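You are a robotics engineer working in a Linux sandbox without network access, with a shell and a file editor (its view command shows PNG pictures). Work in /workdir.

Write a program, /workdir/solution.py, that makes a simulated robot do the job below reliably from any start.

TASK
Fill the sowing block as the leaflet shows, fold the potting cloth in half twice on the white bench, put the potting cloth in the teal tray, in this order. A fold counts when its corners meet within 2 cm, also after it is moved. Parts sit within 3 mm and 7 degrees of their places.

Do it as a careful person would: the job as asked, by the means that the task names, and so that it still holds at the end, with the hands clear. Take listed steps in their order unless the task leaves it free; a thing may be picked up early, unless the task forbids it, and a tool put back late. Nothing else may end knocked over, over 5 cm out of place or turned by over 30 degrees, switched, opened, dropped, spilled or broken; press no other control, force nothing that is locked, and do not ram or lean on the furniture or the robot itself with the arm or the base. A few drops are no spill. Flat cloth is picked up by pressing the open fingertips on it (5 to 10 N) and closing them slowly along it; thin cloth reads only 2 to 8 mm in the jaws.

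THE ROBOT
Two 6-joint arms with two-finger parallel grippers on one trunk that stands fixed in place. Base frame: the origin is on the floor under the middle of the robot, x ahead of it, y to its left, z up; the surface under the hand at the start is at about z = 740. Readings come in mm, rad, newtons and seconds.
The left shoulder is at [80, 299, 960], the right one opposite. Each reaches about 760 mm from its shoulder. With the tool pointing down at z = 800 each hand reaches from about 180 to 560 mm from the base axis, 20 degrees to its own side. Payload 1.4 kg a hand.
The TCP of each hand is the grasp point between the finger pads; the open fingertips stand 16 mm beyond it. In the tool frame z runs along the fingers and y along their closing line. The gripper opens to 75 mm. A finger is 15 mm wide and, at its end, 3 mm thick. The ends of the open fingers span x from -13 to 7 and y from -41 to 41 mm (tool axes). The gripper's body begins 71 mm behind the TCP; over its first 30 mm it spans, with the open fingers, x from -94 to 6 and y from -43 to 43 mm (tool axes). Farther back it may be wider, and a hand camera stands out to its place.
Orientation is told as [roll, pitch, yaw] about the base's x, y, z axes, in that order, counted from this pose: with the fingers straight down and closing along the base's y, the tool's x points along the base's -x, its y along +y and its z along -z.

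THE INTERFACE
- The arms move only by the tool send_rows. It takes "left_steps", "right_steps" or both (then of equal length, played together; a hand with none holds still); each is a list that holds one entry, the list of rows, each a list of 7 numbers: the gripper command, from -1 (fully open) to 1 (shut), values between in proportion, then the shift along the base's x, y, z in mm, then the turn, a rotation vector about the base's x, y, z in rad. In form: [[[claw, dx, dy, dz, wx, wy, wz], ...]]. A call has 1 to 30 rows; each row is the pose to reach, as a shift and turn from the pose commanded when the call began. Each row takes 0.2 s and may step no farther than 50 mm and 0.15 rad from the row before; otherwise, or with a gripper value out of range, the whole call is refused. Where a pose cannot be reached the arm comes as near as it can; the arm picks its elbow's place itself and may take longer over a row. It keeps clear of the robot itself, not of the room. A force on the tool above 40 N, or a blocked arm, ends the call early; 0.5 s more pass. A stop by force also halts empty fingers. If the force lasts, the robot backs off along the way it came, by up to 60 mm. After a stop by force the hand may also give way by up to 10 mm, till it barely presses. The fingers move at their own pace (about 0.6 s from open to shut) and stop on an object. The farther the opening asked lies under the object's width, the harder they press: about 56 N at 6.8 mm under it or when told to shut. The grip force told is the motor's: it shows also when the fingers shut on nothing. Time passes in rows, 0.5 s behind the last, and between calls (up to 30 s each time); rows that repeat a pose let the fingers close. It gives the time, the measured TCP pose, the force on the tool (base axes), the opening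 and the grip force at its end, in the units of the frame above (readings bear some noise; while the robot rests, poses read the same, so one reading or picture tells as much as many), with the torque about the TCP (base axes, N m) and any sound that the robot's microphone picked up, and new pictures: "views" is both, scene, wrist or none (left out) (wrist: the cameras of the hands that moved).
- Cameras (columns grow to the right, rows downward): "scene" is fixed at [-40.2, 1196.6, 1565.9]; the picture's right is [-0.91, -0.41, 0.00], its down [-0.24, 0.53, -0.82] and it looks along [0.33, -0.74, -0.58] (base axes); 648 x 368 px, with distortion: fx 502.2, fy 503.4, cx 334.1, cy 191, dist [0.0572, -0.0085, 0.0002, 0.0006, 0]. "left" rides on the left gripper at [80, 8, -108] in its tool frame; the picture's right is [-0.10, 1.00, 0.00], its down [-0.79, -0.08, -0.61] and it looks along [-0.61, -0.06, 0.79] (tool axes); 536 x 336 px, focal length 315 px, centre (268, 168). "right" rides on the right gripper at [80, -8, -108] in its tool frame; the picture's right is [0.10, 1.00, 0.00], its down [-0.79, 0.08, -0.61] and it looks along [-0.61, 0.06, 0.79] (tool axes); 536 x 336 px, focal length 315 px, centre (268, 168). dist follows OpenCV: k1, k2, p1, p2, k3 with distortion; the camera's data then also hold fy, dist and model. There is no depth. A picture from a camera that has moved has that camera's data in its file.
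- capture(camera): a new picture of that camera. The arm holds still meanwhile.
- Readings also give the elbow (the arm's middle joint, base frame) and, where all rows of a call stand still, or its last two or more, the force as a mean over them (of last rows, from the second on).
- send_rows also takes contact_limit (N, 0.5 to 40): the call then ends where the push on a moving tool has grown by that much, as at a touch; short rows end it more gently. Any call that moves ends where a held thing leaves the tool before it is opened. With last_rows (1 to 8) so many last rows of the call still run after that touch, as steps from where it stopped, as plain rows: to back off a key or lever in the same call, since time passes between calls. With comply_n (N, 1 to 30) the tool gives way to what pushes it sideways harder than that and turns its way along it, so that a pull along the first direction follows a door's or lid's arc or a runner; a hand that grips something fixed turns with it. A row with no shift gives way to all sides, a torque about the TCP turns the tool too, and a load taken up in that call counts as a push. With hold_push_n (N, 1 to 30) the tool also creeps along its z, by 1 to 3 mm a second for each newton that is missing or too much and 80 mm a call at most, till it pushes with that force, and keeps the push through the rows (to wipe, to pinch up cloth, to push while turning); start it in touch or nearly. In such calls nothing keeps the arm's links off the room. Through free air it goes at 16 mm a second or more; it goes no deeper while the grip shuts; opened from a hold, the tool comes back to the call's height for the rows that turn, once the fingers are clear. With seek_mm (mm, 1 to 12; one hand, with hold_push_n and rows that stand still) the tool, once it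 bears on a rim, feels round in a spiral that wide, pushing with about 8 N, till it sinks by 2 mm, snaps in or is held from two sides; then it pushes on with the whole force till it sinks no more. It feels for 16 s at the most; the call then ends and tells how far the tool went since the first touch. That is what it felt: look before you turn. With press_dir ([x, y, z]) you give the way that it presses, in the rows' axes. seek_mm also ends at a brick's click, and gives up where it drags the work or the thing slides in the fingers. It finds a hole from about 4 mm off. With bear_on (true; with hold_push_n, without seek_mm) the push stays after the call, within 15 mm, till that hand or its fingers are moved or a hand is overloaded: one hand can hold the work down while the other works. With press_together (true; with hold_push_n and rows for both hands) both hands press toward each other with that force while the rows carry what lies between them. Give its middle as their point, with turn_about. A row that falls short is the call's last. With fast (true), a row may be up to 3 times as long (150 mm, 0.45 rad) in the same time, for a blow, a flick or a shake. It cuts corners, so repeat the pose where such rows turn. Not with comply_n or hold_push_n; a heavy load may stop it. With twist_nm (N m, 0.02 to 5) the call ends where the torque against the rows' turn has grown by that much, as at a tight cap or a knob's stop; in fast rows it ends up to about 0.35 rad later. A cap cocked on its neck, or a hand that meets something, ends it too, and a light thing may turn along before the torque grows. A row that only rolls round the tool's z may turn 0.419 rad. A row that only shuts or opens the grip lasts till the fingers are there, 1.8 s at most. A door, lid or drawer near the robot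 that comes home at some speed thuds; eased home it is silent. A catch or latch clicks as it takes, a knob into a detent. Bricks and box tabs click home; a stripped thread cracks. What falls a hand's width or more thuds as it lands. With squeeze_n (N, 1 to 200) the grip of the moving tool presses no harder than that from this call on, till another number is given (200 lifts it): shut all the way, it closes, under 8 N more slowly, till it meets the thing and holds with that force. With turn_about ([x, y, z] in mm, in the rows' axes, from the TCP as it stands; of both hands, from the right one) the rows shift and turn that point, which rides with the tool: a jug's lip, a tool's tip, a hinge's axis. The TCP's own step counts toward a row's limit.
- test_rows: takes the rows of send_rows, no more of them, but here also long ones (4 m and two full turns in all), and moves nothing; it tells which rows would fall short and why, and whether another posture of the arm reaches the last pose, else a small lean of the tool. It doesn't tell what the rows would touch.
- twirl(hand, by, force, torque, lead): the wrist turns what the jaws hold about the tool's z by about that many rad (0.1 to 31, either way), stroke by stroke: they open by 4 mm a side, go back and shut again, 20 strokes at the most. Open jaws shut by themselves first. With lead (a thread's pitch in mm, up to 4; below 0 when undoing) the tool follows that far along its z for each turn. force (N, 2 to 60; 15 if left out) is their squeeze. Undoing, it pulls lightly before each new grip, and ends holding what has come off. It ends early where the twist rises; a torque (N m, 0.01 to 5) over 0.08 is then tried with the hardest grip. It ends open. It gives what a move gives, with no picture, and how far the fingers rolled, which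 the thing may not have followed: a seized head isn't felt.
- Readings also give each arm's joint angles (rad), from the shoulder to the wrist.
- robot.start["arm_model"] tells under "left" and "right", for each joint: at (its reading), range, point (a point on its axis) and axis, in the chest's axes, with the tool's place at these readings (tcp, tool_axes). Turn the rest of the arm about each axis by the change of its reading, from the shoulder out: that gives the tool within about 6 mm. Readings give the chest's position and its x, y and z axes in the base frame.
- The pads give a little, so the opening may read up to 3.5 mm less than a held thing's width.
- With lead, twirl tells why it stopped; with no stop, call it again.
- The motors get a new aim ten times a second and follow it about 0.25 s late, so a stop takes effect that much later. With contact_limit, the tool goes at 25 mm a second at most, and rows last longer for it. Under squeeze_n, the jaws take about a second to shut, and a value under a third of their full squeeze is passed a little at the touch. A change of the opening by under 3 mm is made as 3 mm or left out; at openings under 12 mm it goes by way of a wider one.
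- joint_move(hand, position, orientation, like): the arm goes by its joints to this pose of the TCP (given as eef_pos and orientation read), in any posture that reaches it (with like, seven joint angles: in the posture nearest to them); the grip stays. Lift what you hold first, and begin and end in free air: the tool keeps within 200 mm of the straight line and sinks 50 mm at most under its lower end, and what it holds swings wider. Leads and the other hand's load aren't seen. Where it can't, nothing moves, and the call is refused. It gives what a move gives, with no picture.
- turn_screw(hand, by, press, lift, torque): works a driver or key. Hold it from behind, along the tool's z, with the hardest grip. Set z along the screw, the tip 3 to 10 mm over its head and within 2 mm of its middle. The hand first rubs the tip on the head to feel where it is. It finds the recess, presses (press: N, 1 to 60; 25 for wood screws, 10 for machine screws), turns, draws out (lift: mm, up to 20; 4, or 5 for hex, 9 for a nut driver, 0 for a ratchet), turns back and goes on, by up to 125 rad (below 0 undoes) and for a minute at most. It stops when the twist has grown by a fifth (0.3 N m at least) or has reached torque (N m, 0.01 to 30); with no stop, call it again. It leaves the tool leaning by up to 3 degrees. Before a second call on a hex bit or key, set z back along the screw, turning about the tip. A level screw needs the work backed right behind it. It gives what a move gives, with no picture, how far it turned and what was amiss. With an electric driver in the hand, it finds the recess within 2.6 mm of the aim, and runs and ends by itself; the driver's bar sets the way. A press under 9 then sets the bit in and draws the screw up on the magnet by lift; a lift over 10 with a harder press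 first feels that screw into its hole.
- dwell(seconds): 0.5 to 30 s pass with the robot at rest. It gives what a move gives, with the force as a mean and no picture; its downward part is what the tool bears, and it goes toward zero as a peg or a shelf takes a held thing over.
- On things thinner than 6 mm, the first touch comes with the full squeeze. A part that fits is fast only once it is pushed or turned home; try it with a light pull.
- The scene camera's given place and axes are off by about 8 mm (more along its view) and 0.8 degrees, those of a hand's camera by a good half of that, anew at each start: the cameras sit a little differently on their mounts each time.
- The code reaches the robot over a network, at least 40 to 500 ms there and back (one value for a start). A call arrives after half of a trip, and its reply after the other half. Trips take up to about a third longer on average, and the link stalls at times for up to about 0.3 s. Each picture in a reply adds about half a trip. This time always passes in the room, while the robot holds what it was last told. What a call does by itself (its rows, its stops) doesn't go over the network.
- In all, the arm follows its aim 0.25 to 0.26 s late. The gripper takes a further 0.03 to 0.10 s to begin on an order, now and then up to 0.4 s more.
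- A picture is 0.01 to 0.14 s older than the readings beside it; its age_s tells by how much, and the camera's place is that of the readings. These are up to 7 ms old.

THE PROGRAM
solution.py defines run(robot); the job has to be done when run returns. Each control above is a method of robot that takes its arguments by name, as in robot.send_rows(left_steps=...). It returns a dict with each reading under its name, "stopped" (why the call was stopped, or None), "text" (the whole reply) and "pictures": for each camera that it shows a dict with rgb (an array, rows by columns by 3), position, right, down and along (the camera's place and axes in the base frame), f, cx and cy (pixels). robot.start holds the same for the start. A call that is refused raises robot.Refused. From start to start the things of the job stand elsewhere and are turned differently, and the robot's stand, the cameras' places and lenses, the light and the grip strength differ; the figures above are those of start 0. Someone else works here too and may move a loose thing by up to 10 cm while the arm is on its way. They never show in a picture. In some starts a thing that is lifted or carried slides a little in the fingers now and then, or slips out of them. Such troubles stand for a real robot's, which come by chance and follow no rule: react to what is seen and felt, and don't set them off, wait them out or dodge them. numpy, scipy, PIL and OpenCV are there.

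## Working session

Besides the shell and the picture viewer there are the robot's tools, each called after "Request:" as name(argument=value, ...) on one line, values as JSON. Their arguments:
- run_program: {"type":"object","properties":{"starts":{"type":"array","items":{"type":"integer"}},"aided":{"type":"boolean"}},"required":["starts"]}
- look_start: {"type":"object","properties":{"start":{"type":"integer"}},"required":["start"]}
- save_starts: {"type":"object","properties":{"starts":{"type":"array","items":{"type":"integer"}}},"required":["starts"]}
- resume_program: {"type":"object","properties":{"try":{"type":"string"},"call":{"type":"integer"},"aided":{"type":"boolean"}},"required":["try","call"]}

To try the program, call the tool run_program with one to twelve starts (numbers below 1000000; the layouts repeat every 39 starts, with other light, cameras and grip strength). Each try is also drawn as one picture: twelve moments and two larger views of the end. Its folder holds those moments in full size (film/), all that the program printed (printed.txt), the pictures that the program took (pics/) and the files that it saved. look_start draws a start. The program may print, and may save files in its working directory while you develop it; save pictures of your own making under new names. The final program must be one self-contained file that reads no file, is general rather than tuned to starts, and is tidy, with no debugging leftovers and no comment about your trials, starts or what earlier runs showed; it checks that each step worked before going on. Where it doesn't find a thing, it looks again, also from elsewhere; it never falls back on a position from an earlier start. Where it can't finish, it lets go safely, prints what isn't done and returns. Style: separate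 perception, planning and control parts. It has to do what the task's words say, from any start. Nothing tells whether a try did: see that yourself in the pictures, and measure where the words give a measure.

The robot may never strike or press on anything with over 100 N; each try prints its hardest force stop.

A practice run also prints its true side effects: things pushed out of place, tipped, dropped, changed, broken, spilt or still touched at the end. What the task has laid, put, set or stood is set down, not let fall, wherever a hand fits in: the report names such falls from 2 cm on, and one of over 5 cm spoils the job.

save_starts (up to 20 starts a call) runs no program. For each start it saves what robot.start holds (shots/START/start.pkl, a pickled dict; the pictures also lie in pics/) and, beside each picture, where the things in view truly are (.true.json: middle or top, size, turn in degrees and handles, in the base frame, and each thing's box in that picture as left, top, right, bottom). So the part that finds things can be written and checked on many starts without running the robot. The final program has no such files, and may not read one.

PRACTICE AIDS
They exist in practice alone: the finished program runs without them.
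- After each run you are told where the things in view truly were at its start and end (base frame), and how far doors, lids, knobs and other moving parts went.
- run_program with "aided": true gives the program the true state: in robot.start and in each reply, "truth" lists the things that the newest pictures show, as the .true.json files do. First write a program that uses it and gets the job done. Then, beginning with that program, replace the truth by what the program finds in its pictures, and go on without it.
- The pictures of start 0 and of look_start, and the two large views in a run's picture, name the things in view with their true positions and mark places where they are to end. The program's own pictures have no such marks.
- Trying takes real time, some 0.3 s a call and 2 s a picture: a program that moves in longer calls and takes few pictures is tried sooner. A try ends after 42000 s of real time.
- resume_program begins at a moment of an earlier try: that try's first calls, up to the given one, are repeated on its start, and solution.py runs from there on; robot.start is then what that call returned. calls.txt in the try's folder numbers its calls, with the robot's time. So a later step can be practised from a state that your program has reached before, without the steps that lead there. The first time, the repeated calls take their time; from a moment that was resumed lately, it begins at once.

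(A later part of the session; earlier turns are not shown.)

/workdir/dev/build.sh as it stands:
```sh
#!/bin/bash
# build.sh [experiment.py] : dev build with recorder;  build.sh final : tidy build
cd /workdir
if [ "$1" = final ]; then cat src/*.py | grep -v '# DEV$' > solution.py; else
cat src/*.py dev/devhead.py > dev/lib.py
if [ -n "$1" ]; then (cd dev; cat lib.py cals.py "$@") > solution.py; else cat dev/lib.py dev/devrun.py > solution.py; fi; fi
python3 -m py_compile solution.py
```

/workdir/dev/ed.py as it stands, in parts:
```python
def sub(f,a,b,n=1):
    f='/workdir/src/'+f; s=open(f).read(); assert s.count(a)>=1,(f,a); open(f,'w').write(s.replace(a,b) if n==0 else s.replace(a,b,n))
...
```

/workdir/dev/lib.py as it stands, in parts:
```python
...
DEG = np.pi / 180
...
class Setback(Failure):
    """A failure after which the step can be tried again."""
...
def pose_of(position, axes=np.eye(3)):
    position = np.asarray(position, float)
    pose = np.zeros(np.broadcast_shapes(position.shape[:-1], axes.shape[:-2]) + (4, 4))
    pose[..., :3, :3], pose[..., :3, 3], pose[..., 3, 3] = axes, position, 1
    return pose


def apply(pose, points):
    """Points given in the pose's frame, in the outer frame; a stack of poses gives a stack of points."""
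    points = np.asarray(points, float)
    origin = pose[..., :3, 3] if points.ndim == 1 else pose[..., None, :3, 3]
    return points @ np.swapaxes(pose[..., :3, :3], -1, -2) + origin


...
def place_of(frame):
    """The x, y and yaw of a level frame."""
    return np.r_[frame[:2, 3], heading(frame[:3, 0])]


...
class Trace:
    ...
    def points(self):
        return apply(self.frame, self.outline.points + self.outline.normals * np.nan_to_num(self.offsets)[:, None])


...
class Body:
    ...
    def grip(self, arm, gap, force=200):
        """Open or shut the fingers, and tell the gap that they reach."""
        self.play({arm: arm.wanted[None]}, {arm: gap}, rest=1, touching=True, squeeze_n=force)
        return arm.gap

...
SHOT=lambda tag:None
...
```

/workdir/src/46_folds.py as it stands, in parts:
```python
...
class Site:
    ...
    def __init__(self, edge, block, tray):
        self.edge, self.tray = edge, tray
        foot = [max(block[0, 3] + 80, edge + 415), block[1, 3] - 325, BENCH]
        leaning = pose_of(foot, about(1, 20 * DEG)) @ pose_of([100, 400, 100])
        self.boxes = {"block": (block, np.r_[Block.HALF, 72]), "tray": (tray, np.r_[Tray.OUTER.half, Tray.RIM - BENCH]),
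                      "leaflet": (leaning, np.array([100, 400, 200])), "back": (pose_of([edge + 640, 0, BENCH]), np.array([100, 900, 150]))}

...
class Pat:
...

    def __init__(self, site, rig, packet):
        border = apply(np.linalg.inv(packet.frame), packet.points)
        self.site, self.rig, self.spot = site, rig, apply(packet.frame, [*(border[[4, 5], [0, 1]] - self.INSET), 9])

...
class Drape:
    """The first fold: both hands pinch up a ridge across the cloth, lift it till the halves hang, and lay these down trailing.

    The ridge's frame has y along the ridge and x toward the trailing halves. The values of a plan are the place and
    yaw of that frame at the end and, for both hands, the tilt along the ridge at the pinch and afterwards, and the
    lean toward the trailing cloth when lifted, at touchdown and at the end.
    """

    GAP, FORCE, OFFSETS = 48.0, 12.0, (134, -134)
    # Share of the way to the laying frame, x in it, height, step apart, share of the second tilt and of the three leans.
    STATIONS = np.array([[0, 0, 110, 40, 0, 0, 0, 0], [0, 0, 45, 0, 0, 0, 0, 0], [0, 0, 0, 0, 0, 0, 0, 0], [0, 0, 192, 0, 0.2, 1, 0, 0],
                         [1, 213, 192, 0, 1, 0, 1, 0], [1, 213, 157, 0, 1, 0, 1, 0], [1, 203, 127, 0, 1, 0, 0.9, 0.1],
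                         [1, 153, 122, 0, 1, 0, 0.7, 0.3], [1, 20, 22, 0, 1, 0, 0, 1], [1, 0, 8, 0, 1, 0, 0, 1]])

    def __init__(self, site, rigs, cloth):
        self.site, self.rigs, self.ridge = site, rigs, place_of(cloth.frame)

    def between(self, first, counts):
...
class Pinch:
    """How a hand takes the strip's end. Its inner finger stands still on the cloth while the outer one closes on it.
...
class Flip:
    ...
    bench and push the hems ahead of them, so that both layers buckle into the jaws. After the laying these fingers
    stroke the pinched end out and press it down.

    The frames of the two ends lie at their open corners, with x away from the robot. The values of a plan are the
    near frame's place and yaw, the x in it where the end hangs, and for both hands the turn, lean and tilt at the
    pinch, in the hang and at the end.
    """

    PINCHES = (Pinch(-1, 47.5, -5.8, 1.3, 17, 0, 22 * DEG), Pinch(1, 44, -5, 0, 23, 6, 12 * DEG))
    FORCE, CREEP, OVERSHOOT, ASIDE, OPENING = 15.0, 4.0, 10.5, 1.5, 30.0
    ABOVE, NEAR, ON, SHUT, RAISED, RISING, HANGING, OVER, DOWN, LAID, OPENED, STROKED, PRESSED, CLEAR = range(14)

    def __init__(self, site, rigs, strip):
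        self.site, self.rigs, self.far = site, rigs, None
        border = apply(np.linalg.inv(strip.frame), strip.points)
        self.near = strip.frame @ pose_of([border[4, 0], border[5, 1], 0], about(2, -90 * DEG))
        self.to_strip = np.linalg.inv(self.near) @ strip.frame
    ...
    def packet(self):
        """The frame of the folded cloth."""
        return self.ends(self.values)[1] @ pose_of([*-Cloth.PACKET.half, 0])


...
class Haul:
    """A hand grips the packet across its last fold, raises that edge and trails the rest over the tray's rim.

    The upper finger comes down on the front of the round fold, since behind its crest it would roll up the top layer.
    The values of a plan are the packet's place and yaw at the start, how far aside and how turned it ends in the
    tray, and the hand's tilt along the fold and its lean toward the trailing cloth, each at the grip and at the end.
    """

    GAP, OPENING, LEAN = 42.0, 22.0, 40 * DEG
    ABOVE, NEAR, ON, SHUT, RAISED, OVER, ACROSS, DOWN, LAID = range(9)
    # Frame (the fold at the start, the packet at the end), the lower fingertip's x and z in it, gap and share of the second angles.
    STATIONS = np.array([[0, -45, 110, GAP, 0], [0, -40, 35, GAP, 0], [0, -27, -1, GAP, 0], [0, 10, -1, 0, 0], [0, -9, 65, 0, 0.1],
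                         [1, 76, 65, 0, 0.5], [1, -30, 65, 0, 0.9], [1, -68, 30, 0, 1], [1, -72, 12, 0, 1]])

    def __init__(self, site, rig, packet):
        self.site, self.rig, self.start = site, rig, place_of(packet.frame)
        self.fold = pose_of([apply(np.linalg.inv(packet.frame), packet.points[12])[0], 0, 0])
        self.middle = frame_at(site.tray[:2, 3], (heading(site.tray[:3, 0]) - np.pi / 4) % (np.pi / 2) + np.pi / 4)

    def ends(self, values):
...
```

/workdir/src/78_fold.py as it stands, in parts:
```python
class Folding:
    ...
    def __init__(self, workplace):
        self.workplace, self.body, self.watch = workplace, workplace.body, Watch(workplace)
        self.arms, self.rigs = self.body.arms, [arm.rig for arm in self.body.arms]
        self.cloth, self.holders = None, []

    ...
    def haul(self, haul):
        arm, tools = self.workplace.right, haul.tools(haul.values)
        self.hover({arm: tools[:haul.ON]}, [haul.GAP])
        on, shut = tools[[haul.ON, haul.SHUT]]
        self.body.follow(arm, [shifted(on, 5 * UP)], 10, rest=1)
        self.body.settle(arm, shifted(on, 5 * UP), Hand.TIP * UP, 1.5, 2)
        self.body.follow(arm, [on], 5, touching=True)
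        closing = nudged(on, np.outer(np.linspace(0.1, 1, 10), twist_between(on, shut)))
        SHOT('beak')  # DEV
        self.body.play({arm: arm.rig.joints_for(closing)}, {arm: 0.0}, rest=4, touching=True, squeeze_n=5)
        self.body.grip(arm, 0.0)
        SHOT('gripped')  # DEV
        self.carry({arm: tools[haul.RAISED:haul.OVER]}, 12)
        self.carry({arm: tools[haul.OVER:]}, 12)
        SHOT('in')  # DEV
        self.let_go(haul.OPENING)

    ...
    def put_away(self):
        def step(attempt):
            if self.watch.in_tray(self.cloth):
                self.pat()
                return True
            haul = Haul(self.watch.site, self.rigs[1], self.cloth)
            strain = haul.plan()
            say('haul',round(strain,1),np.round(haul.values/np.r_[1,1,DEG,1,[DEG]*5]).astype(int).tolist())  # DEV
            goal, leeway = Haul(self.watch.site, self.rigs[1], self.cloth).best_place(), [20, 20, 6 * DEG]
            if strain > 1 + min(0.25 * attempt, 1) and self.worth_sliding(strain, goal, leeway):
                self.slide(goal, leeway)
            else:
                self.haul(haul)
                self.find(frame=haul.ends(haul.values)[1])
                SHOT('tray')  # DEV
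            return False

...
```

```bash
cd /workdir; cat dev/y1.py; cat dev/devhead.py; cat src/64_press.py src/76_watch.py; ls runs | tail -15; ls runs/082_start55
```

```text
ints=lambda a:' '.join('%d'%round(v) if v==v else '-' for v in np.ravel(a))
_run=run
def run(robot):
    global SHOT
    LIMIT[0]=3500; robot=Recorder(robot); T=robot.T; box=[]; init=Folding.__init__
    def keep(s,w): init(s,w); box.append(s)
    Folding.__init__=keep
    def shot(tag):
        F=box[0]; W=F.workplace; n=_CLOCK[0]
        if tag=='start': pickle.dump(dict(block=W.block,rigs={a.side:(a.rig.errors,a.rig.mount) for a in W.body.arms}),open('cal.pkl','wb'))
        if 'potting cloth' not in T: return say('SHOT-',tag,n,'g',W.left.gap,W.right.gap)
        if tag in('setback','fold','patted'): robot.capture(camera='scene')
        t=T['potting cloth']; C=np.array(t['own_corners'])
        say('SHOT',tag,n,' '.join('%d,%d,%d'%tuple(c-[0,0,740]) for c in C),'top',int(t['top_z']-740),'g',W.left.gap,W.right.gap)
        if tag in('start','slid','fold','tray'):
            c=F.cloth; D=apply(np.linalg.inv(c.frame),C)[:,:2]; kind={Cloth.OPEN:'O',Cloth.STRIP:'S',Cloth.PACKET:'P'}[c.outline]
            d=lambda i,j:np.linalg.norm(C[i]-C[j]); sp=0 if kind=='O' else max(d(0,3),d(1,2)) if kind=='S' else max(d(i,j) for i in range(4) for j in range(4))
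            say('RESULT',kind,tag,round(sp),'at',ints(place_of(c.frame)/[1,1,DEG]),'|',' '.join('%d,%d'%tuple(np.round(p)) for p in D)); say('OFFS',kind,' | '.join(map(ints,c.offsets.reshape(4,5))))
    SHOT=shot; _run(robot); say('END')
import pickle, time, traceback
_TXT=open('log.txt','w'); _CLOCK=[0,0]; LIMIT=[1300]
def say(*a): print(f'[{_CLOCK[0]} {_CLOCK[1]:.0f}s]',*a,file=_TXT,flush=True)
np.set_printoptions(precision=2,suppress=True,linewidth=200)
class Recorder:
    def __init__(s,robot):
        s.robot=robot; s.start=robot.start; s.Refused=robot.Refused; s.f=open('log.pkl','wb'); pickle.dump(('start',{},robot.start),s.f); s.T={}; s.note(robot.start)
    def note(s,r):
        for t in r.get('truth',[]): s.T.setdefault(t['name'],{}).update(t)
    def __getattr__(s,n):
        def call(**k):
            r=getattr(s.robot,n)(**k); pickle.dump((n,k,r),s.f); s.f.flush(); _CLOCK[0]+=1; _CLOCK[1]=r.get('time_s',_CLOCK[1]); s.note(r); s.last=r
            if _CLOCK[1]>LIMIT[0]: LIMIT[0]=1e9; raise TimeoutError('dev limit')
            if r.get('stopped') or (n=='send_rows' and 'out of reach' in r['text']): say('STOP',r['stopped'] or [l[:5]+l[l.find('(row'):] for l in r['text'].split(chr(10)) if 'out of reach' in l])
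            return r
        return call
def mark(view,tag,outline=None,pose=None,usable=None,pts=()):
    im=(view.edges**2-8).clip(0,255)
    if usable is not None: im[usable<.5]=im[usable<.5]*[1,.75,1]+[20,0,20]
    im=im.clip(0,255).astype(np.uint8)
    if outline is not None: pts=apply(pose,outline(apply(np.linalg.inv(pose),view.camera[:3,3]))[0])
    for u in (view.project(np.array(pts))+.5 if len(pts) else ()):
        if 0<=u[0]<im.shape[1] and 0<=u[1]<im.shape[0]: im[int(u[1]),int(u[0])]=(0,255,255)
    cv2.imwrite(f'm{_CLOCK[0]:04d}_{tag}.jpg',np.ascontiguousarray(im[::-1,::-1,::-1]),[1,92])
SHOT=lambda tag:None
MODE=['H']


class Press:
    """Fingertips that bear on cloth with a set force, from tool poses on it."""

    NARROW, SQUEEZE, JAMMED = 18.0, 7.0, 6.3

    def __init__(self, body, tools, force):
        self.body, self.force = body, force
        self.joints = {arm: arm.rig.joints_for(tool) for arm, tool in tools.items()}
        self.bear(force, rest=2)

    @classmethod
    def onto(cls, body, tools, force):
        """Come straight down to the tool poses first."""
        above = {arm: shifted(tool, 10 * UP) for arm, tool in tools.items()}
        body.follow_all({arm: [tool] for arm, tool in above.items()}, 10, rest=1)
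        for arm, tool in above.items():
            body.settle(arm, tool, Hand.TIP * UP, 1.0, 4)
        body.follow_all({arm: [tool] for arm, tool in tools.items()}, 6, touching=True)
        return cls(body, tools, force)

    def bear(self, force, gaps=None, rest=0):
        ways = {arm: np.linspace(arm.wanted, joints + arm.bearing(joints, force), 6)[1:] for arm, joints in self.joints.items()}
        self.body.play(ways, gaps, rest, touching=True)

    def slide(self, arm, tools, gap=None):
        """Take the cloth along through closely spaced tool poses."""
        way = arm.rig.joints_for(tools)
        way += self.joints[arm] - way[0]
        done = self.body.play({arm: way + arm.bearing(way, self.force)}, None if gap is None else {arm: gap}, rest=2, touching=True)
        self.joints[arm] = way[-1] if done else arm.joints
        return done

    def close(self, courses, gaps):
        """Bring the fingers slowly to new gaps; courses give each arm's tool poses for a list of gaps.

        The cloth shifts in the fingers as it buckles, which may end a call; then they go on.
        """
        for _ in range(4):
            count = max(1, int(max(abs(arm.opening - gap) for arm, gap in gaps.items()) / 4))
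            ways = {arm: arm.rig.joints_for(courses[arm](np.linspace(arm.opening, gap, count + 1)[1:])) for arm, gap in gaps.items()}
            done = self.body.play({arm: way + arm.bearing(way, self.force) for arm, way in ways.items()}, gaps, 3, True, squeeze_n=200)
            self.joints.update({arm: arm.rig.joints_for(courses[arm]([gap if done else arm.gap]))[0] for arm, gap in gaps.items()})
            if done:
                break
            self.bear(self.force, {arm: arm.gap for arm in gaps}, rest=1)

    def pinch_up(self):
        """Push up a ridge between the fingers, stop pressing and shut them gently.

        Cloth that is still pinned under a fingertip would jump out of the shutting jaws and throw up a wrinkle.
        """
        standing = {arm: lambda gaps, tool=arm.rig.tool(joints): np.tile(tool, (len(gaps), 1, 1)) for arm, joints in self.joints.items()}
        self.close(standing, dict.fromkeys(self.joints, self.NARROW))
        self.ease()
        for _ in range(3):
            if self.body.play({arm: arm.wanted[None] for arm in self.joints}, dict.fromkeys(self.joints, 0.0), 3, True, squeeze_n=self.SQUEEZE):
                break
        say('  pinch',[a.gap for a in self.joints])  # DEV

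    def pinch(self, courses):
        """Shut the fingers on the cloth and stop pressing. Jaws that a crosswise piece of it holds apart let go of that and shut again."""
        self.close(courses, dict.fromkeys(courses, 0.0))
        for _ in range(3):
            jammed = [arm for arm in courses if arm.gap > self.JAMMED]
            say('  pinch',[a.gap for a in courses])  # DEV
            if not jammed:
                break
            for gap in (24.0, 0.0):
                self.close(courses, dict.fromkeys(jammed, gap))
        self.ease()

    def ease(self):
        """Stop pressing, and stay over the spot where friction has held the fingertips."""
        for arm, joints in self.joints.items():
            tool = arm.rig.tool(joints)
            self.joints[arm] = arm.rig.joints_for(shifted(tool, (apply(arm.pose, Hand.TIP * UP) - apply(tool, Hand.TIP * UP)) * [1, 1, 0]))
        self.bear(0.0)


class Watch:
    """Keeps track of the cloth, the tray and the bench's front edge with the right camera."""

    AREA = grid_of(np.arange(190, 760, 30), np.arange(-620, 200, 30), [BENCH])

    def __init__(self, workplace):
        self.workplace, self.body, self.arm = workplace, workplace.body, workplace.right
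        self.edge, self.tray = TRUNK_HALF[0], None

    @property
    def site(self):
        return Site(self.edge, self.workplace.block, self.tray.frame @ pose_of((BENCH - Cloth.TOP) * UP))

    def chart(self, views, height=Cloth.TOP + 1):
        block = apply(self.workplace.block, Block.hull())
        return Chart([(view, self.workplace.usable(view) * view.free_of([block, *view.other])) for view in views], height)

    def look_over(self, points, count, taken=()):
        workplace, arm = self.workplace, self.arm
        workplace.park(workplace.left)
        postures = workplace.lookouts[arm].covering(points, 0.0, count, [view.joints for view in taken], steep=1.0)
        return [workplace.look_from(arm, joints) for joints in shortest_tour(arm.joints, postures)]

    def search(self, name, find, points, views, needed):
        """Look till enough of an outline is seen: around where it was last, or else all over the bench."""
        for _ in range(4):
            views += self.look_over(points, 3, views)
            trace = find(views)
            say('  search',name,trace and (place_of(trace.frame)/[1,1,DEG],trace.seen,round(trace.misfit,1)))  # DEV
            if trace is not None and trace.seen >= needed:
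                return trace
            points = self.AREA if trace is None else trace.points
        if trace is None or trace.seen < 0.5:
            raise Failure(f"the {name} was not found")
        return trace

    def find_tray(self, views=()):
        def find(views):
            chart = self.chart(views, Tray.RIM)
            return chart.find(chart.teal, Tray.OUTER, self.edge)

        self.tray = self.search("teal tray", find, self.AREA if self.tray is None else self.tray.points, list(views), 0.7)

    def find_cloth(self, *guesses):
        """The cloth, which is expected as one of these pairs of an outline and a frame."""
        def find(views):
            chart = self.chart(views)
            traces = [chart.find(chart.cloth, outline, self.edge, None if outline is Cloth.OPEN else heading(frame[:3, 0]))
                      for outline, frame in guesses]
            return min(filter(None, traces), key=lambda trace: trace.misfit, default=None)

        outline, frame = guesses[0]
        cloth = self.search("potting cloth", find, apply(frame, outline.points * 1.15), [], 0.85)
        if cloth.misfit > 8:
            raise Failure("the cloth lies crumpled")
        return cloth

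    def survey(self):
        """Find the edge and the tray; gives the open cloth."""
        views = self.look_over(self.AREA, 4)
        views += self.look_over(self.AREA[(self.AREA[:, 0] < 380) & (self.AREA[:, 1] > -400)], 2, views)
        self.edge = self.chart(views).front_edge()
        self.find_tray(views)
        chart = self.chart(views)
        cloth = chart.find(chart.cloth, Cloth.OPEN, self.edge)
        return self.find_cloth((Cloth.OPEN, frame_at([450, 0], 0) if cloth is None else cloth.frame))

    def in_tray(self, cloth):
        self.find_tray()
        return (np.abs(apply(np.linalg.inv(self.tray.frame), cloth.points)[:, :2]) < Tray.INNER + 12).all()

    def far_end(self, frame):
        """The frame at the open corner of the strip's far end, which is expected near this one, seen past the holding hands."""
        chart = self.chart([self.body.look(arm) for arm in self.body.arms])
        end = chart.fit(chart.cloth, Cloth.END, frame @ pose_of([*-Cloth.END.half, 0]))
        say('  far end',np.round(end.offsets))  # DEV
        if np.isnan(end.offsets[:10].reshape(2, 5)).sum(1).max() > 3:
            return frame
        hem, side = np.nan_to_num(end.offsets[[[3, 4], [5, 6]]]).mean(1)
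        return end.frame @ pose_of([*Cloth.END.half + [hem, side], 0])

    def unmoved(self, arms, cloth):
        """Whether the hovering hands' cameras show the cloth where it was traced. Raised folds hide what is behind them."""
        normals, height = cloth.outline.normals @ cloth.frame[:3, :3].T, cloth.outline.height
        verdicts = []
        for view in map(self.body.look, arms):
            chart, rays = self.chart([view]), cloth.points - view.camera[:3, 3]
            hidden = np.maximum((rays * normals).sum(1, keepdims=True), 0) * height / -rays[:, 2:]
            inside, outside = cloth.points - (9 + height / 3) * normals, cloth.points + (12 + hidden) * normals
            wrong = np.r_[chart.at(chart.bare, inside) > 0.5, chart.at(chart.cloth, outside) > 0.8]
            verdicts.extend(wrong[chart.at(chart.seen, np.r_[inside, outside]) > 0.99])
        say('  unmoved',sum(verdicts),len(verdicts))  # DEV
        return sum(verdicts) < max(3, 0.15 * len(verdicts))
080_start16
081_start16
082_start11
082_start12
082_start13
082_start133
082_start16
082_start172
082_start2
082_start211
082_start23
082_start250
082_start55
082_start94
083_start2
cal.pkl
calls.txt
film
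film.png
log.pkl
log.txt
pics
printed.txt
solution.py
```

```bash
cd /workdir; cat src/60_control.py src/70_survey.py
```

```text
# ======================================================================================================
# Control
# ======================================================================================================

class Arm:
    """One arm's readings and commands. The command leads the wanted joints by the lag that friction causes.

    The load is a list of hulls in the tool frame.
    """

    FRICTION = np.array([1.5, 4.0, 2.0, 0.7, 1.0, 1.2]) / 1000
    STIFFNESS = np.array([80.0, 80.0, 80.0, 12.0, 12.0, 12.0]) * 1000

    def __init__(self, start, side):
        self.side, self.rig = side, Rig(start, side)
        self.kinematics = self.rig.kinematics
        self.touching = True
        self.read(start)
        self.take_stock()
        self.opening, self.load = self.gap, []

    def read(self, reply):
        self.joints = self.kinematics.inverse(read_pose(reply, self.side))
        self.gap = reply[self.side + "_finger_gap"]
        self.force = np.array(reply[self.side + "_contact_force"])
        if not self.touching:
            self.lag = self.command - self.joints

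    def take_stock(self):
        """Go on from where the arm stands, as the robot does after a call that ended early."""
        self.command, self.lag, self.drift = self.joints, np.zeros(6), np.zeros(6)

    @property
    def pose(self):
        return self.rig.tool(self.joints)

    @property
    def balls(self):
        return arm_balls(self.kinematics, self.joints)

    @property
    def wanted(self):
        return self.command - self.lag

    @property
    def goal(self):
        return self.rig.tool(self.wanted)

    def bearing(self, joints, force):
        """How far the soft joints must be led past their values for the fingertips to press down with a force."""
        def height(values):
            return apply(self.kinematics.forward(values), Hand.TIP * UP)[..., 2]

        return force * (height(joints)[..., None] - height(joints[..., None, :] + 1e-4 * np.eye(6))) / 1e-4 / self.STIFFNESS

    def rows(self, commands, gaps):
        origin = self.kinematics.forward(self.command)
        return [[float(np.clip(1 - 2 * gap / Hand.OPEN, -1, 1)), *map(float, twist_between(origin, pose))]
                for pose, gap in zip(self.kinematics.forward(commands), gaps)]


class Body:
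    """Moves the arms and takes their pictures."""

    def __init__(self, robot):
        self.robot = robot
        self.left, self.right = self.arms = Arm(robot.start, "left"), Arm(robot.start, "right")

    def other(self, arm):
        return self.right if arm is self.left else self.left

    def read(self, reply):
        for arm in self.arms:
            arm.read(reply)
        return reply

    @staticmethod
    def in_rows(ways):
        """The ways at one length, with joint values put in where a step is too long for a row."""
        count = max(len(way) for way in ways.values())
        full = np.array([np.r_[[arm.wanted], way, np.repeat(way[-1:], count - len(way), 0)] for arm, way in ways.items()])
        poses = np.array([arm.kinematics.forward(way) for arm, way in zip(ways, full)])
        steps = twist_between(poses[:, :-1].reshape(-1, 4, 4), poses[:, 1:].reshape(-1, 4, 4)).reshape(len(ways), count, 2, 3)
        parts = (np.linalg.norm(steps, axis=3) / [44, 0.135]).max((0, 2)).astype(int) + 1
        full = np.concatenate([np.linspace(full[:, k], full[:, k + 1], part + 1)[1:] for k, part in enumerate(parts)])
        return {arm: full[:, k] for k, arm in enumerate(ways)}, len(full)

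    def play(self, ways, gaps=None, rest=0, touching=False, **options):
        """Lead arms through wanted joint values while their fingers go evenly to new gaps.

        Tells whether all rows ran. In free air the lag is measured anew at the end.
        """
        ways, count = self.in_rows(ways)
        tracks = {}
        for arm, way in ways.items():
            way = np.r_[way, np.repeat(way[-1:], rest, 0)]
            ahead = way[np.minimum(np.arange(len(way)) + 1, len(way) - 1)] - np.r_[[arm.wanted], way[:-1]]
            lags = []
            for step in ahead:
                drift = np.where(np.abs(step) > 0.0004, np.sign(step), arm.drift)
                arm.lag, arm.drift = arm.lag + arm.FRICTION * (drift - arm.drift), drift
                lags.append(arm.lag)
            gap = (gaps or {}).get(arm, arm.opening)
            tracks[arm] = way + lags, np.interp(np.arange(1, len(way) + 1), [0, count], [arm.opening, gap])
        for first in range(0, count + rest, 30):
            part = {arm: (commands[first:first + 30], widths[first:first + 30]) for arm, (commands, widths) in tracks.items()}
            steps = {arm.side + "_steps": [arm.rows(*part[arm])] for arm in part}
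            reply = self.robot.send_rows(views="none", **steps, **options)
            for arm, (commands, widths) in part.items():
                arm.command, arm.opening, arm.touching = commands[-1], widths[-1], touching
            self.read(reply)
            if reply["stopped"] or "out of reach" in reply["text"]:
                for arm in part:
                    arm.take_stock()
                return False
        return True

    def allows(self, arm, poses):
        """Whether the robot finds these tool poses within its reach and clear of itself."""
        rows = arm.rows(arm.rig.joints_for(poses), [arm.opening] * len(poses))
        return "short" not in self.robot.test_rows(**{arm.side + "_steps": [rows]})["text"]

    def follow_all(self, courses, step=30.0, gaps=None, **options):
        """Move tools in straight lines through equally many poses each, in step with each other."""
        stops = np.array([[arm.goal, *poses] for arm, poses in courses.items()])
        lines = np.concatenate([poses_between(stops[:, k], stops[:, k + 1], step) for k in range(stops.shape[1] - 1)])
        return self.play({arm: arm.rig.joints_for(lines[:, k]) for k, arm in enumerate(courses)}, gaps, **options)

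    def follow(self, arm, poses, step=30.0, **options):
        return self.follow_all({arm: poses}, step, **options)

    def travel(self, arm, joints, gap=None):
        """Go from one raised posture to another."""
        if np.abs(joints - arm.wanted).max() < 0.02 and gap in (None, arm.opening):
            return True
        way = high_way(arm.kinematics, arm.wanted, joints, arm.load, self.other(arm).balls)
        return self.play({arm: way}, None if gap is None else {arm: gap}, rest=1)

    def settle(self, arm, pose, point, across=0.6, upright=2.0, tries=6):
        """Correct the arm till a point that rides with the tool is where the pose puts it; tells whether it is.

        Small level misses are left to the wrist, whose friction throws the tool off least.
        """
        for _ in range(tries):
            miss = apply(arm.pose, point) - apply(pose, point)
            say('   settle',miss,twist_between(pose,arm.pose)[3:]/DEG)  # DEV
            if np.hypot(*miss[:2]) < across and abs(miss[2]) < upright:
                return True
            steps = np.eye(6)[3:5] * 0.001
            slopes = (apply(arm.rig.tool(arm.joints + steps), point) - apply(arm.pose, point)).T
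            turns = np.linalg.solve(slopes[:2], -0.85 * miss[:2])
            if abs(miss[2] + slopes[2] @ turns) < upright and np.abs(turns).max() < 25:
                self.play({arm: (arm.wanted + turns @ steps)[None]}, rest=1)
            else:
                self.follow(arm, [nudged(arm.pose, 0.8 * twist_between(arm.pose, pose))], 3.0, rest=1)
        return False

    def grip(self, arm, gap, force=200):
        """Open or shut the fingers, and tell the gap that they reach."""
        self.play({arm: arm.wanted[None]}, {arm: gap}, rest=1, touching=True, squeeze_n=force)
        return arm.gap

    def look(self, arm):
        """A picture taken at rest."""
        for _ in range(3):
            before = arm.pose
            self.read(self.robot.dwell(seconds=0.5))
            if np.abs(twist_between(before, arm.pose) * [1, 1, 1, 150, 150, 150]).max() < 1.0:
                break
        other = [centre + radius * grid_of(*[[-1, 1]] * 3) for centre, radius in zip(*self.other(arm).balls)]
        return View(self.robot.capture(camera=arm.side)["pictures"][arm.side], arm.rig, arm.joints, arm.gap, arm.load, other)


# ======================================================================================================
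# The job
# ======================================================================================================

class Workplace:
    """What is known of the things on the bench, and the looking that keeps it up to date."""

    def __init__(self, robot):
        self.body = Body(robot)
        self.left, self.right = self.body.arms
        self.lookouts = {arm: Lookouts(arm.rig) for arm in self.body.arms}
        self.block, self.places, self.seated = None, {}, []
        self.first_views = [View(robot.start["pictures"][arm.side], arm.rig, arm.joints, arm.gap) for arm in self.body.arms]

    def park(self, arm):
        side = np.sign(arm.kinematics.base[1])
        self.body.travel(arm, arm.kinematics.inverse(tool_pose([270, side * 520, 980], side * 0.5, 0.1)))

    def look_from(self, arm, joints, gap=0.0):
        self.body.travel(arm, joints, None if arm.load else gap)
        return self.body.look(arm)

    def fit_mounts(self):
        for arm, view in zip(self.body.arms, self.first_views):
            others = iter(self.lookouts[arm].covering(np.array([[400, arm.kinematics.base[1], BENCH]]), Hand.OPEN, 3))
            while not arm.rig.fit_mount(view):
                joints = next(others, None)
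                if joints is None:
                    raise Failure(f"the {arm.side} camera does not show its fingers")
                view = self.look_from(arm, joints, Hand.OPEN)

    def sight_block(self, view):
        """The empty block in a picture of a camera that may be some degrees off; None if it is not there."""
        def fits():
            if self.block is not None:
                yield align([(view, view.free)], Block.outline, self.block, spread_of(25, 4 * DEG), (9, 6, 4, 3, 2, 1.5))
                yaws = heading(self.block[:3, 0]) + np.arange(-12, 13, 3) * DEG
                for pitch in (0, 4, -4, 8, -8):
                    view.place(pitch * DEG)
                    yield find_block(view, lambda pose: view.free, self.block[:2, 3], 60, yaws)
            for pitch in (0, 5, -5):
                view.place(pitch * DEG)
                yield find_block(view, lambda pose: view.free, np.array([590, 330]), 240, np.arange(0, 180, 4) * DEG, (0, np.pi))

        return next((fit for fit in fits() if fit.support > 0.72 and fit.count > 200), None)

    def survey(self):
        """Find the block and calibrate both arms on it; gives the left camera's pictures."""
        self.fit_mounts()
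        sightings, views = [], []

        def note(view):
            views.append(view)
            fit = self.sight_block(view)
            if fit is not None:
                sightings.append(Sighting(view, fit, sightings[-1].stay if sightings else 0))
                self.block, misses = calibrate(sightings)
                if misses[-1] > 7 and len(sightings) > 1:
                    sightings[-1].stay += 1
                    self.block, misses = calibrate(sightings)
                say('block',round(fit.support,2),fit.count,'stay',sightings[-1].stay,'misses',misses.round(1))  # DEV

        self.park(self.right)
        area = grid_of(np.arange(450, 760, 40), np.arange(120, 600, 40), [Block.TOP])
        for joints in self.lookouts[self.left].covering(area, 0.0, 5):
            if self.block is None:
                note(self.look_from(self.left, joints))
        if self.block is None:
            raise Failure("the sowing block was not found")
        for arm in self.body.arms:
            taken = [arm.joints]
            while (missing := 7 - sum(sighting.rig is arm.rig for sighting in sightings)) > 0:
                if len(taken) > 20:
                    raise Failure(f"the {arm.side} camera does not recognise the sowing block")
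                postures = self.lookouts[arm].spread(apply(self.block, np.r_[Block.HOLES, Block.CORNERS]), 0.0, missing, taken)
                taken += postures
                for joints in shortest_tour(arm.joints, postures):
                    note(self.look_from(arm, joints))
            self.park(arm)
        self.sightings=sightings  # DEV
        for view in views:
            view.place()
        return [view for view in views if view.rig is self.left.rig]


    def obstacles(self, *without):
        places = {**self.places, **{part: seat_of(self.block, part) for part in self.seated}}
        return Obstacles(self.block, {part: pose for part, pose in places.items() if part not in without})

    def usable(self, view, part=None, before=None, block=None):
        """The pixels that neither the load nor another known part covers; with before, only parts nearer than that count."""
        eye = view.camera[:3, 3]
        reach = np.inf if before is None else np.linalg.norm(before - eye)
        places = {**self.places, **{other: seat_of(self.block if block is None else block, other) for other in self.seated}}
        hulls = [other.hull(pose) for other, pose in places.items() if other is not part and np.linalg.norm(pose[:3, 3] - eye) < reach]
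        return view.free_of(hulls + [apply(view.tool, hull) for hull in view.load])

    def find_part(self, part, views, fallen):
        """The best fit and its rating for a part that stands on the bench or, if fallen, stands or lies anywhere."""
        spots = grid_of(np.arange(165, 800, 5), np.arange(-120, 680, 5), [BENCH])
        on_block = Block.distance(apply(np.linalg.inv(self.block), spots + 10 * UP)) < 0
        spots[on_block, 2] = Block.TOP
        sights = [(view, self.usable(view, part)) for view in views]
        count = 10 if "milky" in part.materials else 4
        found = search_part(sights, part, pose_of(spots if fallen else spots[~on_block]), spread_of([5, 5, 0.5], 0.5 * DEG), count)
        if fallen and found[1] < 0.6:
            poses = np.concatenate([pose_of(spots[k % 2::2], about(2, k * np.pi / 12)) @ part.lying() for k in range(24)])
            lying = search_part(sights[-6:], part, poses, spread_of([5, 5, 2], 5 * DEG), count)
            found = max(found, lying, key=lambda entry: entry[1])
        say('found',part.name,found[0].pose[:3,3],found[0].pose[:3,2],round(found[1],2))  # DEV
        return found

    def look_over(self, points, count, taken=()):
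        arm = self.left
        postures = self.lookouts[arm].covering(points, arm.gap if arm.load else 0.0, count, [view.joints for view in taken], arm.load)
        return [self.look_from(arm, joints) for joints in shortest_tour(arm.joints, postures)]

    def look_for_parts(self, views=(), fallen=False, held=None):
        """Look the bench over till all loose parts are found, closer and from other sides where one is in doubt."""
        self.places, views = {}, list(views)
        area = grid_of(np.arange(170, 720, 30), np.arange(40, 620, 30), [BENCH + 40])
        views += self.look_over(area, 5, views)
        for needed in (0.56, 0.52, 0.47, 0.42):
            doubts = []
            for part in sorted(PARTS, key=lambda part: "milky" in part.materials):
                if part not in [*self.seated, *self.places, held]:
                    fit, rating = self.find_part(part, views, fallen or needed < 0.55)
                    if rating > needed:
                        self.places[part] = fit.pose
                    else:
                        doubts.append(part.hull(fit.pose))
            if not doubts:
                return
            views += self.look_over(area * [1, 1.25, 1] - [0, 130, 0], 3, views) + self.look_over(np.concatenate(doubts), 2, views)

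    def look_for_block(self):
        """Find the block near where it was, with whatever sits in it."""
        views = []
        for count in range(5):
            around = self.block[:3, 3] + level_shifts(120 + 20 * count, 30)
            views += self.look_over(around, 1, views)
            view = views[-1]
            yaws = heading(self.block[:3, 0]) + np.arange(-45, 46, 3) * DEG

            def usable_at(pose):
                return self.usable(view, block=pose_of([0, 0, 0]) if pose is None else pose)

            fit = align([(view, usable_at(self.block))], Block.outline, self.block, spread_of(5, DEG), (9, 6, 4, 3, 2, 1.5))
            if fit.support < 0.7:
                fit = find_block(view, usable_at, self.block[:2, 3], 140, yaws)
            say('block again',fit.pose[:3,3],round(fit.support,2),fit.count); mark(view,'block',Block.outline,fit.pose)  # DEV
            if fit.support > 0.7 and fit.count > 100:
                self.block = levelled(fit.pose)
                return views
        raise Failure("the sowing block was not found again")

    def check_seated(self):
        """Look at the block from three sides and strike off the parts that do not sit in their holes."""
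        views = self.look_for_block()
        views += self.look_over(apply(self.block, Block.HOLES + 30 * UP), 3, views)
        for part in list(self.seated):
            seat = seat_of(self.block, part)
            sights = [(view, self.usable(view, part, seat[:3, 3])) for view in views]
            fit, rating = fit_part(sights, part, seat, spread_of(2, DEG), Block.HOLE_DEPTH + 2)
            miss = twist_between(seat, fit.pose)
            say('seated',part.name,miss/[1,1,1,DEG,DEG,DEG],round(fit.support,2),round(rating,2))  # DEV
            if rating < 0.3 or np.linalg.norm(miss[:3]) > 6:
                self.seated.remove(part)
        return views

    def refit_part(self, part, view):
        """The part's pose in a close picture, or as known if too little of it shows; raises if it is not there."""
        pose = self.obstacles().places[part]
        usable = self.usable(view, part, pose[:3, 3])
        if shown_share(view, usable, part, pose) < 0.4:
            say('  refit',part.name,'hidden'); mark(view,'part',part.outline,pose,usable)  # DEV
            return pose
        sunk = (Block.HOLE_DEPTH + 2) * (part in self.seated)
        guess = snap(view, usable, lambda eye: part.outline(eye, sunk), pose, level_shifts(7, 0.5))[0]
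        fit, rating = fit_part([(view, usable)], part, guess, spread_of([2, 2, 0.7], DEG if pose[2, 2] > 0.95 else 3 * DEG), sunk)
        say('  refit',part.name,twist_between(pose,fit.pose)/[1,1,1,DEG,DEG,DEG],round(rating,2),round(fit.support,2),fit.count); mark(view,'part',part.outline,fit.pose,usable)  # DEV
        if fit.support < 0.42 or rating < 0.22:
            raise Failure(f"the {part.name} is not where it was")
        upright = fit.pose[2, 2] > np.cos(2 * DEG)
        return pose_of(fit.pose[:3, 3]) if upright else fit.pose

    def refit_block(self, view):
        """The block's pose in a close picture, which also updates its place; raises if it is not where it was."""
        usable = self.usable(view)
        fit = align([(view, usable)], Block.outline, self.block, spread_of([2, 2, 0.4], np.array([0.15, 0.15, 0.5]) * DEG), (9, 6, 4, 3, 2, 1.5))
        say('  block',twist_between(self.block,fit.pose)/[1,1,1,DEG,DEG,DEG],round(fit.support,2),fit.count); mark(view,'block',Block.outline,fit.pose,usable)  # DEV
        if fit.support < 0.5:
            raise Failure("the block is not where it was")
        self.block = levelled(fit.pose)
        return fit.pose
```

```bash
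cd /workdir/dev; cat > /tmp/e.py <<'EOF'
from ed import *
sub('46_folds.py','GAP, FORCE, OFFSETS = 48.0, 12.0, (134, -134)','GAP, FORCE, OFFSETS = 44.0, 12.0, (126, -134)')
sub('46_folds.py','site, rigs, place_of(cloth.frame)\n','site, rigs, place_of(cloth.frame @ pose_of([-1, 0, 0]))\n')
sub('46_folds.py','Pinch(-1, 47.5, -5.8','Pinch(-1, 47, -5.8')
sub('46_folds.py','''    GAP, OPENING, LEAN = 42.0, 22.0, 40 * DEG''','''    GAP, OPENING, LEAN, THINNEST = 42.0, 22.0, 40 * DEG, 1.0''')
sub('46_folds.py','[0, -27, -1, GAP, 0], [0, 10, -1, 0, 0]','[0, -26.5, -1, GAP, 0], [0, 11, -1, 0, 0]')
sub('46_folds.py','''    def __init__(self, site, rig, packet):
        self.site, self.rig, self.start = site, rig, place_of(packet.frame)
        self.fold = pose_of([apply(np.linalg.inv(packet.frame), packet.points[12])[0], 0, 0])''','''    def __init__(self, site, rig, packet, deeper=0.0):
        self.site, self.rig, self.start = site, rig, place_of(packet.frame)
        self.fold = pose_of([apply(np.linalg.inv(packet.frame), packet.points[12])[0] + deeper, 0, 0])''')
sub('78_fold.py','''        self.body.grip(arm, 0.0)
        SHOT('gripped')  # DEV
''','''        self.holders, self.hauls = [arm], self.hauls + 1
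        if self.body.grip(arm, 0.0) < haul.THINNEST:
            raise Setback("the fold is not in the fingers")
        SHOT('gripped')  # DEV
''')
sub('78_fold.py','self.cloth, self.holders = None, []','self.cloth, self.holders, self.hauls = None, [], 0')
sub('78_fold.py','''            haul = Haul(self.watch.site, self.rigs[1], self.cloth)
''','''            haul = Haul(self.watch.site, self.rigs[1], self.cloth, deeper=2.5 * min(self.hauls, 4))
''')
EOF
cat ed.py; PYTHONPATH=. python3 /tmp/e.py; cat > v1.py <<'EOF'
V={}
def vary(F,v): pass
EOF
python3 mkcal.py; ./build.sh cw.py v1.py; grep -o '^ *[0-9]*:' cals.py | tr -d '\n'; head -c 300 cals.py; cat mkcal.py
```

```text
def sub(f,a,b,n=1):
    f='/workdir/src/'+f; s=open(f).read(); assert s.count(a)>=1,(f,a); open(f,'w').write(s.replace(a,b) if n==0 else s.replace(a,b,n))
def between(f,a,b,new):
    """replace from the start of a up to (not including) b; b None = end"""
    f='/workdir/src/'+f; s=open(f).read(); i=s.index(a); j=len(s) if b is None else s.index(b,i+1); open(f,'w').write(s[:i]+new+s[j:])
[0, 1, 2, 3, 4, 5, 6, 7, 8, 9, 10, 11, 12, 13, 14, 15, 16, 17, 18, 19, 20, 21, 23, 30, 36, 55, 94, 133, 172, 211, 250]
CALS={(324, 226, 964, 268, -51, 964): (12, [[0.2941, 0.9558, 0.0, 675.7391], [-0.9558, 0.2941, 0.0, 299.5935], [0.0, 0.0, 1.0, 768.0], [0.0, 0.0, 0.0, 1.0]], {'left': ([6.390179, -1.257031, 3.69523, 0.000664, -0.010443, 0.006995, 0.005134, 0.001948, 0.000793, 0.016761, 0.026577, 0.066066, 0.005307, """collect calibrations of earlier runs into dev/cals.py (dev builds only)"""
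import glob,pickle,os,numpy as np
out={}
for p in sorted(glob.glob('/workdir/runs/*/cal.pkl')):
    c=pickle.load(open(p,'rb'))
    if len(c['rigs']['left'][0])!=22 or '_start' not in p: continue
    st=pickle.load(open(os.path.dirname(p)+'/log.pkl','rb'))[2]
    if st['time_s']>0: continue
    key=tuple(round(v) for v in st['left_eef_pos']+st['right_eef_pos'])
    out[key]=(int(os.path.dirname(p).split('start')[1]),c['block'].round(4).tolist(),{s:(e.round(6).tolist(),m.round(6).tolist()) for s,(e,m) in c['rigs'].items()})
open('/workdir/dev/cals.py','w').write('CALS='+repr(out)+'''
def begin(robot):
    robot=Recorder(robot); W=Workplace(robot); st=robot.start; here=np.array(st['left_eef_pos']+st['right_eef_pos'])
    c=[v for k,v in CALS.items() if np.abs(here-k).max()<2]
    if c:
        W.number,B,rigs=c[0]; W.block=np.array(B)
        for a in W.body.arms:
            a.rig.errors,m=map(np.array,rigs[a.side]); a.rig.mount=pose_of(m[:3,3],rot(rotvec(m[:3,:3])))
        W.views=[]
    else: W.views=W.survey(); W.number=None
    pickle.dump(dict(block=W.block,rigs={a.side:(a.rig.errors,a.rig.mount) for a in W.body.arms}),open('cal.pkl','wb'))
    return robot,W
''')
print(sorted(v[0] for v in out.values()))
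```

```bash
cd /workdir/dev; ./build.sh y1.py; cat st.sh
```

```text
#!/bin/bash
cd /workdir; python3 dev/sp.py $1 ${2:-fold,tray}; for d in runs/$1_start*; do echo -n "${d##*_start}:" $(grep -E "RESULT S|FAILED|STOP|pinch |\] (haul|flip) |Failure" $d/log.txt | sed -E 's/^\[[0-9]* [0-9]*s\] *//; s/; the commanded.*//; s/RESULT ([SP]) (slid|fold|tray) ([0-9]*) at ([-0-9 ]*)\|.*/\1\3/; s/(haul|flip) (inf|[0-9][0-9]\.|[5-9]\.).*//; s/(haul|flip) ([0-9.inf]*) .*/\1\2/; s/pinch /p/; s/STOP stopped in row [0-9]* \((.).*held thing.*/lost\1/; s/ +/ /g; s/,//g' | cut -c1-70 | tr '\n' ' ' | cut -c1-420) "; "; done; echo
```

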